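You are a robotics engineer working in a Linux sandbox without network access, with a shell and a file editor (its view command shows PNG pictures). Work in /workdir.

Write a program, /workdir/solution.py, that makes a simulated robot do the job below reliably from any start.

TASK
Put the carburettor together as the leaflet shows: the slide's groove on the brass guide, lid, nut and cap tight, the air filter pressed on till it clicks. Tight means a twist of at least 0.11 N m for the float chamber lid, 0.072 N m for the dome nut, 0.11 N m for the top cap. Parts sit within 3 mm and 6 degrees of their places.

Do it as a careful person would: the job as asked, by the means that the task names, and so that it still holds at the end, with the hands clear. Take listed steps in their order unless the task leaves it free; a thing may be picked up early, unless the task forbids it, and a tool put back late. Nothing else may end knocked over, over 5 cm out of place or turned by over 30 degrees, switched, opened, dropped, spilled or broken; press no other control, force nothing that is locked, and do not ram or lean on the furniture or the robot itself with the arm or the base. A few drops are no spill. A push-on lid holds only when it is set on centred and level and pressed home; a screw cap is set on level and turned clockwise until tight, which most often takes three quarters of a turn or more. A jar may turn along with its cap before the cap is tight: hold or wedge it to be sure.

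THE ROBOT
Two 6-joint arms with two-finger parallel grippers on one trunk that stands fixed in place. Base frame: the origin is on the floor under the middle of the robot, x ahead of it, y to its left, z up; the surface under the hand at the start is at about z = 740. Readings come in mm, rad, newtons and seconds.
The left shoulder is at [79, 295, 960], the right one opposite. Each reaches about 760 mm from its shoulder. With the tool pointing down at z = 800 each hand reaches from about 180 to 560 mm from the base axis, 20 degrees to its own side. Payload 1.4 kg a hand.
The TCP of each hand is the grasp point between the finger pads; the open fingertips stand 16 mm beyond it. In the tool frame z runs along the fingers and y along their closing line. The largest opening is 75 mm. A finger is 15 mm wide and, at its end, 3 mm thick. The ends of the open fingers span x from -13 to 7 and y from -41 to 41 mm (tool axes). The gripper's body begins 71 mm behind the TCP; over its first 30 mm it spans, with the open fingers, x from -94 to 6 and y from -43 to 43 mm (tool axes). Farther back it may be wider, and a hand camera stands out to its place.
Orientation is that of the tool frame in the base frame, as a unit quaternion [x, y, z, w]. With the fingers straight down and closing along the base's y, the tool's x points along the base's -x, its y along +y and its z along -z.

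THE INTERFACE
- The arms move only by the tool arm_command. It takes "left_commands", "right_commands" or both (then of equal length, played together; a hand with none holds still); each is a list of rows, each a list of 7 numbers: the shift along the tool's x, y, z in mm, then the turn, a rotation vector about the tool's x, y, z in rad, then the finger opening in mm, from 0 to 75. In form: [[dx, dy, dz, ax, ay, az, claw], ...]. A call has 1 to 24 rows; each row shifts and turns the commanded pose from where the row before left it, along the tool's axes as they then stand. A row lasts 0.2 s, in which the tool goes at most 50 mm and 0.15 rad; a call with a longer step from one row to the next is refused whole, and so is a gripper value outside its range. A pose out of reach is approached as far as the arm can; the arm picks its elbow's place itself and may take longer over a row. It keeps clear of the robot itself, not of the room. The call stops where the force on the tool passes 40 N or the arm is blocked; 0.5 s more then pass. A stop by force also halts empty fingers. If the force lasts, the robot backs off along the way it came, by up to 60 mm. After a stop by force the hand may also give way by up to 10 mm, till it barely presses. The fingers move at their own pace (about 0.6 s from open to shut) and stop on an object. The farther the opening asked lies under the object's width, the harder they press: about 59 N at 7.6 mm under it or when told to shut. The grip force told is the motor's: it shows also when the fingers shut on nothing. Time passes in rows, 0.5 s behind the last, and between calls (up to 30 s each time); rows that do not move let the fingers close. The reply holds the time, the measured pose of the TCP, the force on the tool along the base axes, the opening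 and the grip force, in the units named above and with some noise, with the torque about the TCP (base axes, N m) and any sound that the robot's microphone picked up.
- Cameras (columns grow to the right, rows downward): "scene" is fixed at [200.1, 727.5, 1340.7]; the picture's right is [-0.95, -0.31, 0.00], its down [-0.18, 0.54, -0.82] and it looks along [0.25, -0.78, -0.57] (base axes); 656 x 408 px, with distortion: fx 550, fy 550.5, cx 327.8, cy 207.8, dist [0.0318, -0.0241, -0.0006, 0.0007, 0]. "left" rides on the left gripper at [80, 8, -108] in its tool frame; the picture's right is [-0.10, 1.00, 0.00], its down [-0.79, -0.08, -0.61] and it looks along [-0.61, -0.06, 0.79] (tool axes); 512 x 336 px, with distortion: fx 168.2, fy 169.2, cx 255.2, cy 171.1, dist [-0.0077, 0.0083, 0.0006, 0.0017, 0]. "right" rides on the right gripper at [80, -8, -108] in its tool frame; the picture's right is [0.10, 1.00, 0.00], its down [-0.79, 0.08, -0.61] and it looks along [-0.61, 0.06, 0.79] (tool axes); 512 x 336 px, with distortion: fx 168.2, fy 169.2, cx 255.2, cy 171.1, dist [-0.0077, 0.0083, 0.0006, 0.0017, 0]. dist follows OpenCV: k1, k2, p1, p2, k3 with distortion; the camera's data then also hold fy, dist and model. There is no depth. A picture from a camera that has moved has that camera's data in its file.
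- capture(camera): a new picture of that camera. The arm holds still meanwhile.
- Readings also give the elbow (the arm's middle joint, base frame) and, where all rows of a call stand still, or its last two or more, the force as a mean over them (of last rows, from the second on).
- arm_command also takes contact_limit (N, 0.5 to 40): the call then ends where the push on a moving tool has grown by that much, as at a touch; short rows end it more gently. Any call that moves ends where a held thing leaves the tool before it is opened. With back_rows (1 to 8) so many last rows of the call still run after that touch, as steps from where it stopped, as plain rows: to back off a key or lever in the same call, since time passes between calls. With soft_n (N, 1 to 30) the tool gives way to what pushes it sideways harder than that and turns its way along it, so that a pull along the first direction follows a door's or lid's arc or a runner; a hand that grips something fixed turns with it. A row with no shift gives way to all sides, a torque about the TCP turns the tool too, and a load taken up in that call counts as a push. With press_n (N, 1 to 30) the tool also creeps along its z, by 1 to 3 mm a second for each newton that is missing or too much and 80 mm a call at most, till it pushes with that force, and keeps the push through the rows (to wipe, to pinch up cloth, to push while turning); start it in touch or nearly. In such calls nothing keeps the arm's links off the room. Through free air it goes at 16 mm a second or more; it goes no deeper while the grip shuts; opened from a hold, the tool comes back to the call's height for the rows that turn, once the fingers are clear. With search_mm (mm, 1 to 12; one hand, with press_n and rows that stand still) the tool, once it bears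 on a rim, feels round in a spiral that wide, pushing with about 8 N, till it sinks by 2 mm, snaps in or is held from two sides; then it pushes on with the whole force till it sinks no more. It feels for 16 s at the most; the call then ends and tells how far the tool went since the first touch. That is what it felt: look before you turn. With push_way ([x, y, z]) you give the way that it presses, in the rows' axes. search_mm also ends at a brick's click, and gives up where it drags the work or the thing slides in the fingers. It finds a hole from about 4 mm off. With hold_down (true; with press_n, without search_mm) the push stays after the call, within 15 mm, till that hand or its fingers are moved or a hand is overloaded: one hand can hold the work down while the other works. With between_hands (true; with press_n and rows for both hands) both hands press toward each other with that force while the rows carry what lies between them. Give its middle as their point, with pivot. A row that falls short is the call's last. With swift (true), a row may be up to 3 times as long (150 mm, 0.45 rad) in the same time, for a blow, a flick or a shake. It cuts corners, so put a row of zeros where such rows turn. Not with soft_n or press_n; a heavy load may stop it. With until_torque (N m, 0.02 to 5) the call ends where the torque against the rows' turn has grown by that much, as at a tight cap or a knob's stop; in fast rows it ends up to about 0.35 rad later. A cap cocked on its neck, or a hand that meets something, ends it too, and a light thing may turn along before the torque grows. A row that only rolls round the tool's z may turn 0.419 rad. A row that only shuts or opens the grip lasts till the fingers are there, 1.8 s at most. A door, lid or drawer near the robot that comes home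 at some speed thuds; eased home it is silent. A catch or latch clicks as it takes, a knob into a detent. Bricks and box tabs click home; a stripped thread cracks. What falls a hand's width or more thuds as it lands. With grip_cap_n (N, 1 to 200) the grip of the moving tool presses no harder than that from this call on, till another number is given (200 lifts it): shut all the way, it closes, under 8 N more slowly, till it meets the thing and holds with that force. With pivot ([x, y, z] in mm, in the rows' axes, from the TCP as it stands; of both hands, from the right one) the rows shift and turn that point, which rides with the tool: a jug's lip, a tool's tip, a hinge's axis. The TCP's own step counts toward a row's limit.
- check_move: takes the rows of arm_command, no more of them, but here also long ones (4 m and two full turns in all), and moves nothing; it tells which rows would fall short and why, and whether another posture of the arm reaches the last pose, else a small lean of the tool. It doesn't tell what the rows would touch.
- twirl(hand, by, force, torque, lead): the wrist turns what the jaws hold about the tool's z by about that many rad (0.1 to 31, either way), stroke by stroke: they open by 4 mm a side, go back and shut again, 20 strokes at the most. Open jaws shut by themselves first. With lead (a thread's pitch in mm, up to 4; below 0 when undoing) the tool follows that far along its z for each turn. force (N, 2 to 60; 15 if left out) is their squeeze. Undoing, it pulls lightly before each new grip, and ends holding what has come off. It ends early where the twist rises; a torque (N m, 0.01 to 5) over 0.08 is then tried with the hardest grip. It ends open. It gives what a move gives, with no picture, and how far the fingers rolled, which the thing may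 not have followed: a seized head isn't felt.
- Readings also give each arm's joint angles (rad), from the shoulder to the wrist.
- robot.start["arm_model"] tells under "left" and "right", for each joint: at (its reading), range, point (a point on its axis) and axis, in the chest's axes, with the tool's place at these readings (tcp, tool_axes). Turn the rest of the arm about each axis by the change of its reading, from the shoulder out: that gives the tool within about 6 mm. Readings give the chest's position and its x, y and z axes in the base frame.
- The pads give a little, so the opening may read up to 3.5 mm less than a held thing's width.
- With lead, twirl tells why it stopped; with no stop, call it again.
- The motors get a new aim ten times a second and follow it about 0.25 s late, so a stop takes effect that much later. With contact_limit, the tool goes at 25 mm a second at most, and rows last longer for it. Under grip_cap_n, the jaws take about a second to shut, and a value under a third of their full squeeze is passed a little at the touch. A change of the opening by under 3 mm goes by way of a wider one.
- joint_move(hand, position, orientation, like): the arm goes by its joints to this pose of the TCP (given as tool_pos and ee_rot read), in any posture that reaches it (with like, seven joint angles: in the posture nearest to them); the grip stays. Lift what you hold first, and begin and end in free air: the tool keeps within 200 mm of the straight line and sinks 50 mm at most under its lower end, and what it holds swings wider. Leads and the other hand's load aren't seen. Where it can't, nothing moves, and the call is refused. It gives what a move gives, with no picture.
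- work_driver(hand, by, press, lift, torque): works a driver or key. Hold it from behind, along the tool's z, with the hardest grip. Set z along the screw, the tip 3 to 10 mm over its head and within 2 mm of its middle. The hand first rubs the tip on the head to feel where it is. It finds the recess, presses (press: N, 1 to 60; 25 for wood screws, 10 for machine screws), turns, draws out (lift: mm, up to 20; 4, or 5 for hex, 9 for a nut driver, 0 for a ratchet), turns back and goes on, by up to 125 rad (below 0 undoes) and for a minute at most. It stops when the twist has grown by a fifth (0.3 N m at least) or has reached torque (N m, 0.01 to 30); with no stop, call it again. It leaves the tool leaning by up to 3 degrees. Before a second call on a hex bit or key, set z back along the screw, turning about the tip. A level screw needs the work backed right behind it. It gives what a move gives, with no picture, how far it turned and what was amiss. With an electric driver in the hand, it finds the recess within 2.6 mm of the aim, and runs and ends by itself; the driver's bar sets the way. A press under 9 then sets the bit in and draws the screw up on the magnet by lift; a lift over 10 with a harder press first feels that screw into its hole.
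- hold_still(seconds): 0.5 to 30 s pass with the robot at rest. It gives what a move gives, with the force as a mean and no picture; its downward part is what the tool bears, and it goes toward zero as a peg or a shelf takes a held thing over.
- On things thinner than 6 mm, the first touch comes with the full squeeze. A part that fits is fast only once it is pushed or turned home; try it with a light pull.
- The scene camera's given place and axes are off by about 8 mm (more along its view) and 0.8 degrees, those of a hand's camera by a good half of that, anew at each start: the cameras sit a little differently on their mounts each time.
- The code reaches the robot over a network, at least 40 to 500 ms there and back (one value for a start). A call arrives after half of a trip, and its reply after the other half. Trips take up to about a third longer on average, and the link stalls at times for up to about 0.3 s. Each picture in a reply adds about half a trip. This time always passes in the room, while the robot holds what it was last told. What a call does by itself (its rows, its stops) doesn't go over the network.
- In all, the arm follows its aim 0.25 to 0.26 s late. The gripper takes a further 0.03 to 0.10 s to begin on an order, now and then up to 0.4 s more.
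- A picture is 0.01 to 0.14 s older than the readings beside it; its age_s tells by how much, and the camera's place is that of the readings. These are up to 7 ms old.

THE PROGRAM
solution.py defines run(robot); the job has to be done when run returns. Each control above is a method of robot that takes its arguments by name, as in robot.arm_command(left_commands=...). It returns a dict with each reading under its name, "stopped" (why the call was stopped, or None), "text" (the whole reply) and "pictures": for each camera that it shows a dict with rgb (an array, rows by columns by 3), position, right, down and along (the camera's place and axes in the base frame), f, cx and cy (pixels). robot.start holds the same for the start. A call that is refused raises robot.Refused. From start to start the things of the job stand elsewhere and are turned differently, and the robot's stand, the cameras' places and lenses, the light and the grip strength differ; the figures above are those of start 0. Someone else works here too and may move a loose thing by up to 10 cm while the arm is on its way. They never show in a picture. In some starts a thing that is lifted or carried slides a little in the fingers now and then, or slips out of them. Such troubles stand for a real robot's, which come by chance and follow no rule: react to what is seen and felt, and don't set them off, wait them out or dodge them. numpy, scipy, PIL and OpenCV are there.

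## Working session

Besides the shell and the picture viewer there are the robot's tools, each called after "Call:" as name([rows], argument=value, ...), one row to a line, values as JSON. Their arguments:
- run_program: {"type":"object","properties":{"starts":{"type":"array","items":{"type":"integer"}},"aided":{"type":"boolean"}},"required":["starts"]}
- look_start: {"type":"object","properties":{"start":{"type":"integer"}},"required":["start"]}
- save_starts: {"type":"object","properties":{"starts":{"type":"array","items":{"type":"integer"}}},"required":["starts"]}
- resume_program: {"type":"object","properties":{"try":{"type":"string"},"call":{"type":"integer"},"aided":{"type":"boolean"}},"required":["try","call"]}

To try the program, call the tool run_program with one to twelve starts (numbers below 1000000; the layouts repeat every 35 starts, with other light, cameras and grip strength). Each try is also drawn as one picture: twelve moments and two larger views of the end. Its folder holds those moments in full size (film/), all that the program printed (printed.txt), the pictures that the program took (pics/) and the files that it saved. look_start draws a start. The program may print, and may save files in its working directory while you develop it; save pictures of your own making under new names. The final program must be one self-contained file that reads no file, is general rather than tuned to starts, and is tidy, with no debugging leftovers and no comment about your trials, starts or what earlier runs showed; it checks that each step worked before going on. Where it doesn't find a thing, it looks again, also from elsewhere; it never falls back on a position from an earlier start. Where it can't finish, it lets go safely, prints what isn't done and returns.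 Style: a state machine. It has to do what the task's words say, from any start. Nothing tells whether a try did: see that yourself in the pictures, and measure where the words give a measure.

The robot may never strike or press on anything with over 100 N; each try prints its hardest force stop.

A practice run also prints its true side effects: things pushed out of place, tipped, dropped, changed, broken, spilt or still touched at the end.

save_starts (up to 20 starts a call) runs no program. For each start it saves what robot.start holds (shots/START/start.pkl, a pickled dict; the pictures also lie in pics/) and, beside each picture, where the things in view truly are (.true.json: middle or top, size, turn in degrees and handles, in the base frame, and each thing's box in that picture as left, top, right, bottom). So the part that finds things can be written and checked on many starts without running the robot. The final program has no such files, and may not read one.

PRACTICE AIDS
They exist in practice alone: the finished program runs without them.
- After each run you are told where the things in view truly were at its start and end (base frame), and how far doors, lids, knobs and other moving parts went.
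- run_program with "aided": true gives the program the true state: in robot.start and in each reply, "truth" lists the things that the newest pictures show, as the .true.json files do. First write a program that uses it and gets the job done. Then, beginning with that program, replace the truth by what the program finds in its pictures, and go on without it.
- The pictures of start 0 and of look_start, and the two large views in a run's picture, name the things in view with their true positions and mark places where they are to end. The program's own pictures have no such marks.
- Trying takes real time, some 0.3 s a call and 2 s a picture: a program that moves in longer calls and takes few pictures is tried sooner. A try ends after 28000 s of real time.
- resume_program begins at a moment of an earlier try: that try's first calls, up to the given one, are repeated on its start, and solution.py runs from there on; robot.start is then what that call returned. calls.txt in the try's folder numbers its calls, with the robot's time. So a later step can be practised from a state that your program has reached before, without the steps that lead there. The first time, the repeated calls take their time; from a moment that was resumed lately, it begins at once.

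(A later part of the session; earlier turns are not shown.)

View /workdir/view/a.png

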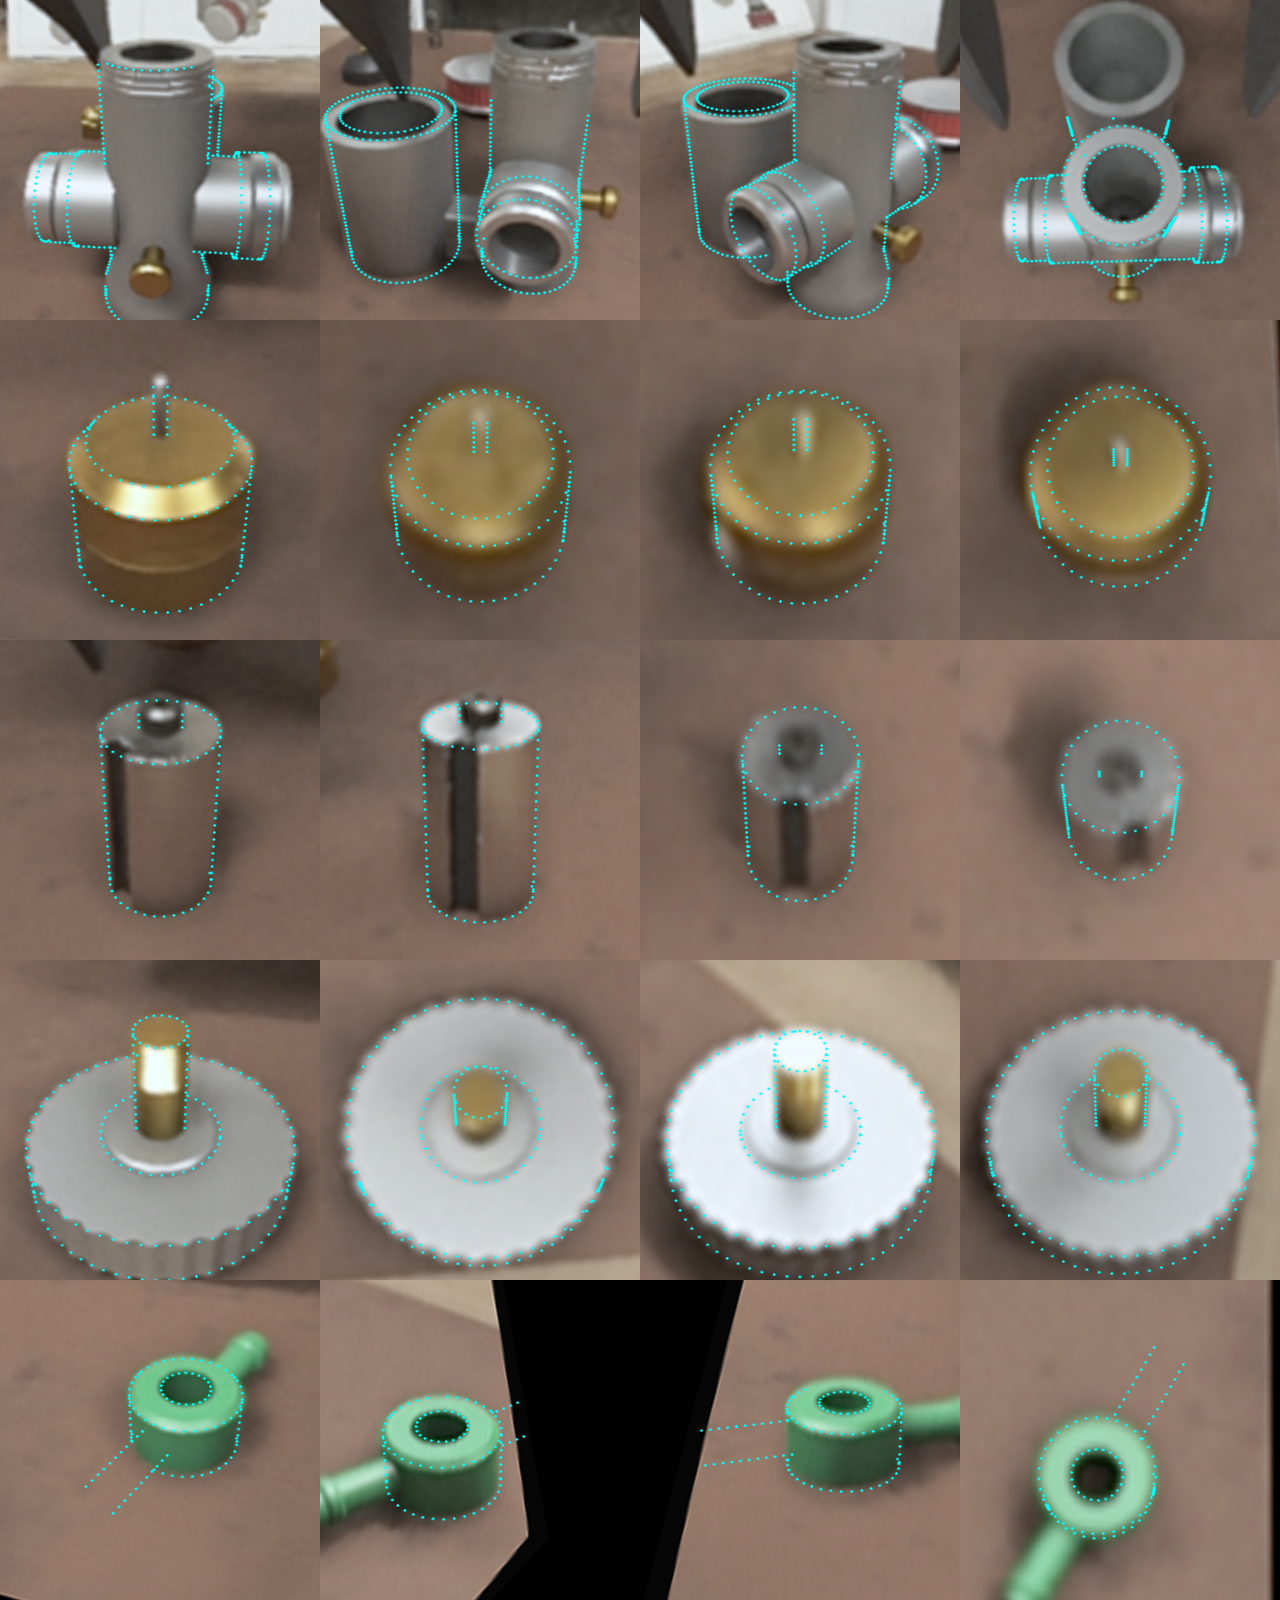

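View /workdir/view/b.png

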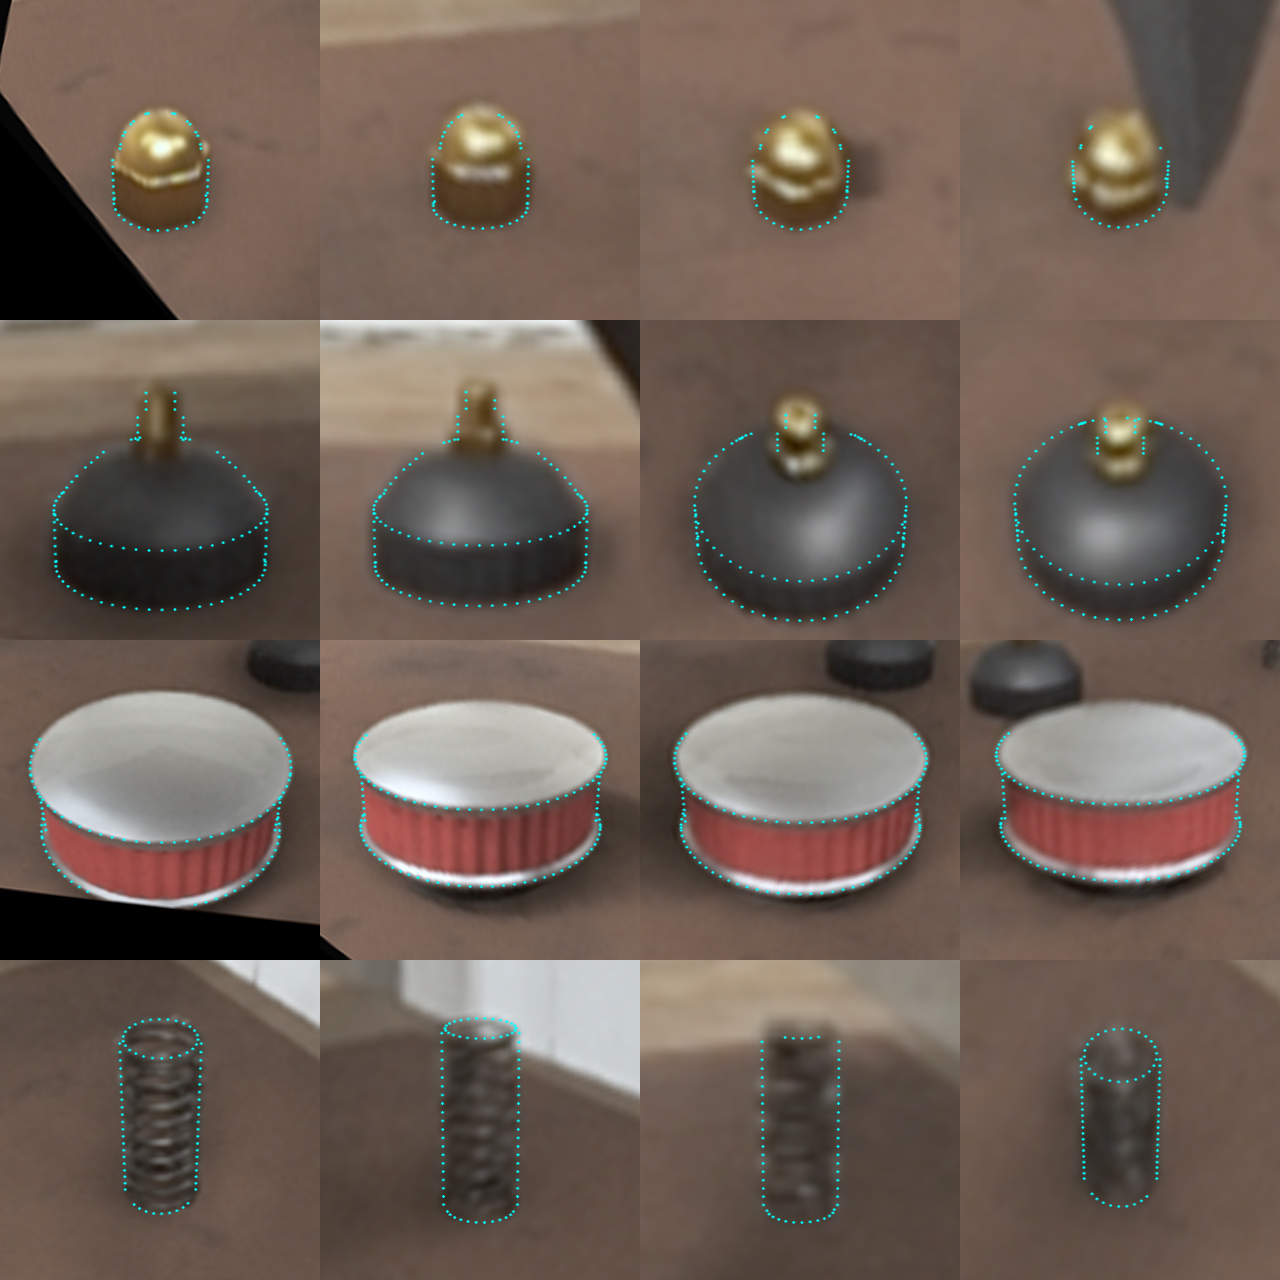

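```bash
cd /workdir && ls -la . dev dev/src && wc -l dev/src/*.py dev/*.py
```

```text
.:
total 60
drwxr-xr-x  8 agent agent  4096 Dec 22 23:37 .
drwxr-xr-x 22 root  root   4096 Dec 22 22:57 ..
drwxr-xr-x  3 agent agent  4096 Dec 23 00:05 dev
drwxr-xr-x  2 agent agent  4096 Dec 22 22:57 pics
drwxr-xr-x 18 agent agent  4096 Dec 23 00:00 runs
drwxr-xr-x 37 agent agent  4096 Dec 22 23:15 shots
-rw-r--r--  1 agent agent 23980 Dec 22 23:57 solution.py
drwxr-xr-x  3 agent agent  4096 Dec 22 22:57 start0
drwxr-xr-x  2 agent agent  4096 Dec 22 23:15 view

dev:
total 422024
drwxr-xr-x 3 agent agent      4096 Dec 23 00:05 .
drwxr-xr-x 8 agent agent      4096 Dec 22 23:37 ..
-rw-r--r-- 1 agent agent      2312 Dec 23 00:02 cal0.pkl
-rw-r--r-- 1 agent agent      2312 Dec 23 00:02 cal1.pkl
-rw-r--r-- 1 agent agent      2312 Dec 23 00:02 cal13.pkl
-rw-r--r-- 1 agent agent      2312 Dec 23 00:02 cal16.pkl
-rw-r--r-- 1 agent agent      2312 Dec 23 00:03 cal17.pkl
-rw-r--r-- 1 agent agent      2312 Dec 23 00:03 cal19.pkl
-rw-r--r-- 1 agent agent      2312 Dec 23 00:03 cal20.pkl
-rw-r--r-- 1 agent agent      2312 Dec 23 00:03 cal21.pkl
-rw-r--r-- 1 agent agent      2312 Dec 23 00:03 cal23.pkl
-rw-r--r-- 1 agent agent      2312 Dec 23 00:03 cal31.pkl
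-rw-r--r-- 1 agent agent      2312 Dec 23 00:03 cal33.pkl
-rw-r--r-- 1 agent agent      2312 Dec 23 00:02 cal9.pkl
-rw-r--r-- 1 agent agent      1892 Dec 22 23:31 common.py
-rw-r--r-- 1 agent agent       835 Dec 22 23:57 devlog.py
-rw-r--r-- 1 agent agent       983 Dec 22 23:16 e1.py
-rw-r--r-- 1 agent agent       816 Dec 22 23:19 e2.py
-rw-r--r-- 1 agent agent      2003 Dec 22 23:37 e3.py
-rw-r--r-- 1 agent agent       874 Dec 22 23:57 e4.py
-rw-r--r-- 1 agent agent      2566 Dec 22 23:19 kin.py
-rw-r--r-- 1 agent agent       366 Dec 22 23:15 leaf.py
-rw-r--r-- 1 agent agent      1992 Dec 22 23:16 lib0.py
-rw-r--r-- 1 agent agent      4189 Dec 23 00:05 meas.py
-rw-r--r-- 1 agent agent      1759 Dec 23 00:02 off.py
-rw-r--r-- 1 agent agent     10686 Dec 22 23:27 poses005.pkl
-rw-r--r-- 1 agent agent      5016 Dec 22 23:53 poses006.pkl
-rw-r--r-- 1 agent agent       695 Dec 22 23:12 sheet.py
-rw-r--r-- 1 agent agent      5521 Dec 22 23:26 slam0.py
drwxr-xr-x 2 agent agent      4096 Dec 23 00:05 src
-rw-r--r-- 1 agent agent       546 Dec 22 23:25 t1.py
-rw-r--r-- 1 agent agent      1482 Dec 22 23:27 t2.py
-rw-r--r-- 1 agent agent      1202 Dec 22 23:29 t3.py
-rw-r--r-- 1 agent agent       338 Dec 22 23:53 t4.py
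-rw-r--r-- 1 agent agent      1088 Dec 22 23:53 t5.py
-rw-r--r-- 1 agent agent      1436 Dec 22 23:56 t6.py
-rw-r--r-- 1 agent agent       634 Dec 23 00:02 t7.py
-rw-r--r-- 1 agent agent       417 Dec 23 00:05 t8.py
-rw-r--r-- 1 agent agent       886 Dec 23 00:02 v.py
-rw-r--r-- 1 agent agent 431967023 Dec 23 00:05 views0.pkl

dev/src:
total 48
drwxr-xr-x 2 agent agent  4096 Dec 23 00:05 .
drwxr-xr-x 3 agent agent  4096 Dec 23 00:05 ..
-rw-r--r-- 1 agent agent  2777 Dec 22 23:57 00_head.py
-rw-r--r-- 1 agent agent  8954 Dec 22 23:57 10_arm.py
-rw-r--r-- 1 agent agent 12430 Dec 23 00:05 20_view.py
-rw-r--r-- 1 agent agent  8063 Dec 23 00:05 30_shape.py
  103 dev/src/00_head.py
  220 dev/src/10_arm.py
  244 dev/src/20_view.py
  157 dev/src/30_shape.py
   30 dev/common.py
   13 dev/devlog.py
   14 dev/e1.py
   17 dev/e2.py
   30 dev/e3.py
   17 dev/e4.py
   47 dev/kin.py
    6 dev/leaf.py
   37 dev/lib0.py
   46 dev/meas.py
   31 dev/off.py
   11 dev/sheet.py
   88 dev/slam0.py
    7 dev/t1.py
   25 dev/t2.py
   17 dev/t3.py
    5 dev/t4.py
   11 dev/t5.py
   27 dev/t6.py
    9 dev/t7.py
    8 dev/t8.py
   14 dev/v.py
 1234 total
```

```bash
cd /workdir && cat dev/src/00_head.py dev/src/10_arm.py
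```

```text
"""Assembles the carburettor with two soft arms that are steered by their hand cameras."""
import cv2
import numpy as np
from scipy import sparse
from scipy.optimize import linear_sum_assignment
from scipy.sparse.linalg import spsolve
from scipy.spatial.transform import Rotation

TABLE = 740.0                      # height of the bench top; lengths are in mm, angles in rad
UP = np.array([0.0, 0.0, 1.0])
DEG = np.pi / 180
LEVER = 200.0                      # mm that one rad counts for where shifts and turns are mixed


class Trouble(Exception):
    """A step did not work out."""


# ---------------------------------------------------------------- geometry

def turn(vector):
    return cv2.Rodrigues(np.asarray(vector, float))[0]


def turn_vector(matrix):
    return Rotation.from_matrix(matrix).as_rotvec()


def about_z(angle):
    return turn([0, 0, angle])


def wrap(angle, period=2 * np.pi):
    return (angle + period / 2) % period - period / 2


def unit(vectors):
    return vectors / np.maximum(np.linalg.norm(vectors, axis=-1, keepdims=True), 1e-9)


def length(vector):
    return float(np.linalg.norm(vector))


def heading(vector):
    return float(np.arctan2(vector[1], vector[0]))


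def blur(image, sigma):
    return cv2.GaussianBlur(image, (0, 0), sigma)


class Pose:
    """A place p and an orientation R."""

    def __init__(self, p=(0, 0, 0), R=None):
        self.p = np.array(p, float)
        self.R = np.eye(3) if R is None else np.array(R, float)

    def __matmul__(self, other):
        return Pose(self.p + self.R @ other.p, self.R @ other.R)

    def __call__(self, points):
        return np.asarray(points, float) @ self.R.T + self.p

    def inverse(self):
        return Pose(-self.R.T @ self.p, self.R.T)

    def shifted(self, shift):
        return Pose(self.p + shift, self.R)

    def raised(self, height):
        return self.shifted(UP * height)

    def stepped(self, step):
        """This pose after a step of six numbers: a shift, and a turn times LEVER."""
        return Pose(self.p + step[:3], turn(step[3:] / LEVER) @ self.R)

    def step_to(self, other):
        return np.r_[other.p - self.p, LEVER * turn_vector(other.R @ self.R.T)]

    def turned_about(self, point, vector):
        R = turn(vector)
        return Pose(point + R @ (self.p - point), R @ self.R)

    @property
    def yaw(self):
        return heading(self.R[:, 0])

    @property
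    def tilt(self):
        return float(np.arccos(np.clip(self.R[2, 2], -1, 1)))


def standing(x, y, yaw=0.0):
    return Pose([x, y, TABLE], about_z(yaw))


def tool_axes(yaw, lean=0.0):
    """Fingers down with the camera looking along yaw; a lean swings the fingertips that way."""
    return about_z(yaw) @ turn([0, -lean, 0]) @ np.diag([-1.0, 1.0, -1.0])


# ---------------------------------------------------------------- the arms

class Link:
    """The robot's controls; keeps the newest readings and the sounds heard."""

    def __init__(self, robot):
        self.robot = robot
        self.readings = robot.start
        self.sounds = []

    def call(self, name, **arguments):
        reply = getattr(self.robot, name)(**arguments)
        if "left_tool_pos" in reply:
            self.readings = reply
        self.sounds += [str(reply[key]) for key in reply if "sound" in key or "heard" in key]
        return reply


class Arm:
    """One arm, steered joint by joint: each motor's aim leads by what friction holds back."""

    JOINTS = [0, 1, 3, 4, 5, 6]
    STIFFNESS = np.array([80.0, 80.0, 80.0, 10.0, 10.0, 10.0])            # N m per rad
    FRICTION = np.array([8.5, 29.0, 17.0, 24.0, 24.0, 16.0]) / 1000       # rad of lag

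    def __init__(self, link, side):
        self.link, self.side = link, side
        start = link.readings
        model = start["arm_model"][side]
        chest = Pose(start["chest position"], np.array(start["chest axes"]).T)
        self.zero = np.array(model["at"])[self.JOINTS]
        self.range = np.array(model["range"])[self.JOINTS]
        self.points = chest(np.array(model["point"])[self.JOINTS])
        self.axes = unit(np.array(model["axis"])[self.JOINTS] @ chest.R.T)
        axes = Rotation.from_matrix(np.array(model["tool_axes"]).T).as_matrix()
        self.tool_at_zero = chest @ Pose(model["tcp"], axes)
        self.base = self.points[0]
        self.given_mount = self.tool_at_zero.inverse() @ given_pose(start["pictures"][side])
        self.errors = np.zeros(12)          # joint offsets and the camera's step off its mount
        self.drift = Pose()                 # what the newest picture adds to the calibrated model
        self.aim = self.zero.copy()
        self.claw = 75.0
        self.bias = np.zeros(6)
        self.friction = self.FRICTION.copy()

    # -- kinematics

    def chain(self, q):
        """The tool's pose at these joint angles, and each joint's point and axis."""
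        R, p = np.eye(3), np.zeros(3)
        points, axes = np.empty((6, 3)), np.empty((6, 3))
        for j in range(6):
            points[j], axes[j] = R @ self.points[j] + p, R @ self.axes[j]
            R = R @ turn(self.axes[j] * (q[j] - self.zero[j]))
            p = points[j] - R @ self.points[j]
        return Pose(p, R) @ self.tool_at_zero, points, axes

    def jacobian(self, q, point=None):
        tool, points, axes = self.chain(q)
        at = tool.p if point is None else point
        return tool, np.vstack([np.cross(axes, at - points).T, LEVER * axes.T])

    def invert(self, pose, seed):
        q = np.array(seed, float)
        for _ in range(25):
            tool, J = self.jacobian(q)
            miss = tool.step_to(pose)
            if np.abs(miss).max() < 0.01:
                return q
            step = np.linalg.solve(J.T @ J + 4 * np.eye(6), J.T @ miss)
            q += step * min(1, 0.5 / np.abs(step).max())
        return None

    @property
    def offsets(self):
        return self.errors[:6] / LEVER

    @property
    def mount(self):
        return self.given_mount.stepped(self.errors[6:])

    def model_camera(self, q):
        return self.chain(q + self.offsets)[0] @ self.mount

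    def pose_at(self, q):
        """Where the tool truly is when the joints read q."""
        return self.drift @ self.chain(q + self.offsets)[0]

    def solve(self, pose, seed=None, margin=0.08):
        """The readings at which the tool truly is at pose, or None if that is out of reach."""
        q = self.invert(self.drift.inverse() @ pose, (self.q if seed is None else seed) + self.offsets)
        if q is None:
            return None
        q = q - self.offsets
        return q if self.room(q) > margin else None

    def room(self, q):
        """How far the joints are from their ends and the elbow from stretching out."""
        return float(min((q - self.range[:, 0]).min(), (self.range[:, 1] - q).min(), q[2] - 0.45))

    def seed_for(self, pose):
        """A rough posture for a tool pose."""
        way = heading(pose.p - self.base)
        across = pose.R[:, 1]
        roll = wrap(heading(across) - np.pi / 2 - way)
        sign = self.axes[0, 2]
        return np.array([sign * way, 0.6, 1.4, 0.9, np.pi / 2, -sign * roll])

    # -- readings

    def reading(self, name):
        return self.link.readings[self.side + "_" + name]

    @property
    def q(self):
        """The joint readings, sharpened with the finer reading of the tool's place."""
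        q = np.array(self.reading("joint angles"))[self.JOINTS]
        tool, J = self.jacobian(q)
        J = J[:3]
        return q + J.T @ np.linalg.solve(J @ J.T + 1e4 * np.eye(3), self.reading("tool_pos") - tool.p)

    @property
    def pose(self):
        return self.pose_at(self.q)

    @property
    def opening(self):
        return float(self.reading("opening"))

    # -- moving

    def rows_to(self, aims, claw):
        """Rows that take the motors' aim through the given joint angles."""
        rows, here, last = [], self.chain(self.aim)[0], self.aim
        for aim in aims:
            size = np.abs(here.step_to(self.chain(aim)[0]))
            count = int(max(length(size[:3]) / 40, length(size[3:]) / LEVER / 0.13)) + 1
            for i in range(1, count + 1):
                there = self.chain(last + (aim - last) * i / count)[0]
                step = here.inverse() @ there
                rows.append([*step.p.tolist(), *turn_vector(step.R).tolist(), float(claw)])
                here = there
            last = aim
        return rows

    def play(self, aims, claw=None, **options):
        """Sends the aims; if the call is cut short, finds out where the aim was left."""
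        self.claw = self.claw if claw is None else claw
        aims = [np.clip(aim, self.range[:, 0] + 0.01, self.range[:, 1] - 0.01) for aim in aims]
        rows = self.rows_to(aims, self.claw)
        self.aim = aims[-1]
        for i in range(0, len(rows), 24):
            reply = self.link.call("arm_command", **{self.side + "_commands": rows[i:i + 24]}, **options)
            if reply["stopped"] or any("reach" in key for key in reply):
                self.regain_aim()
                return False
        return True

    def regain_aim(self):
        q = self.q
        tool = self.chain(q)[0]
        self.link.call("joint_move", hand=self.side, position=tool.p.tolist(),
                       orientation=Rotation.from_matrix(tool.R).as_quat().tolist(),
                       like=np.insert(q, 2, 0.0).tolist())
        self.aim = q

    def lead(self, way):
        return self.bias + way * self.friction

    def follow(self, path, claw=None, rest=0):
        """Moves the joints along a path of readings, the aim leading each joint the way it goes."""
        start = last = self.q
        way = np.clip((self.aim - last - self.bias) / self.friction, -1, 1)
        aims, since = [], start.copy()
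        for i, q in enumerate(path):
            ahead = path[min(i + 1, len(path) - 1)] - last
            new = np.where(np.abs(ahead) > 0.002, np.sign(ahead), way)
            if np.abs(new - way).max() > 0.7:
                since = np.where(np.abs(new - way) > 0.7, last, since)
                if not aims:
                    aims.append(last + self.lead(new))
            way = new
            aims.append(q + self.lead(way))
            last = q
        done = self.play(aims + aims[-1:] * rest, claw)
        if done:
            self.learn(np.abs(self.q - since) > 0.012, way)
        return done

    def learn(self, moved, way):
        """Joints that slid show how far they now lag behind the aim."""
        surprise = self.aim - self.q - self.lead(way)
        self.bias = np.where(moved & (np.abs(surprise) < 0.035), self.bias + 0.7 * surprise, self.bias)

    def line(self, goal, pace, start=None):
        """Joint angles along a straight line of the tool, pace mm apart."""
        q = self.q if start is None else start
        here = self.pose_at(q)
        step = here.step_to(goal)
        count = int(np.ceil(max(length(step[:3]), 1.3 * length(step[3:]), 0.1) / pace))
        path = []
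        for i in range(1, count + 1):
            q = self.solve(here.stepped(step * i / count), q, margin=0.0)
            if q is None:
                return None
            path.append(q)
        return path

    def swing(self, goal, claw=None):
        """Goes to joint angles in free air, easing in and out."""
        start = self.q
        count = int(np.ceil(np.abs(goal - start).sum() / 0.1)) + 2
        share = np.linspace(0, 1, count + 1)[1:]
        share = 0.6 * share + 0.4 * share * share * (3 - 2 * share)
        return self.follow([start + (goal - start) * s for s in share], claw, rest=1)

    def grip(self, claw, **options):
        self.play([self.aim] * 2, claw, **options)
```

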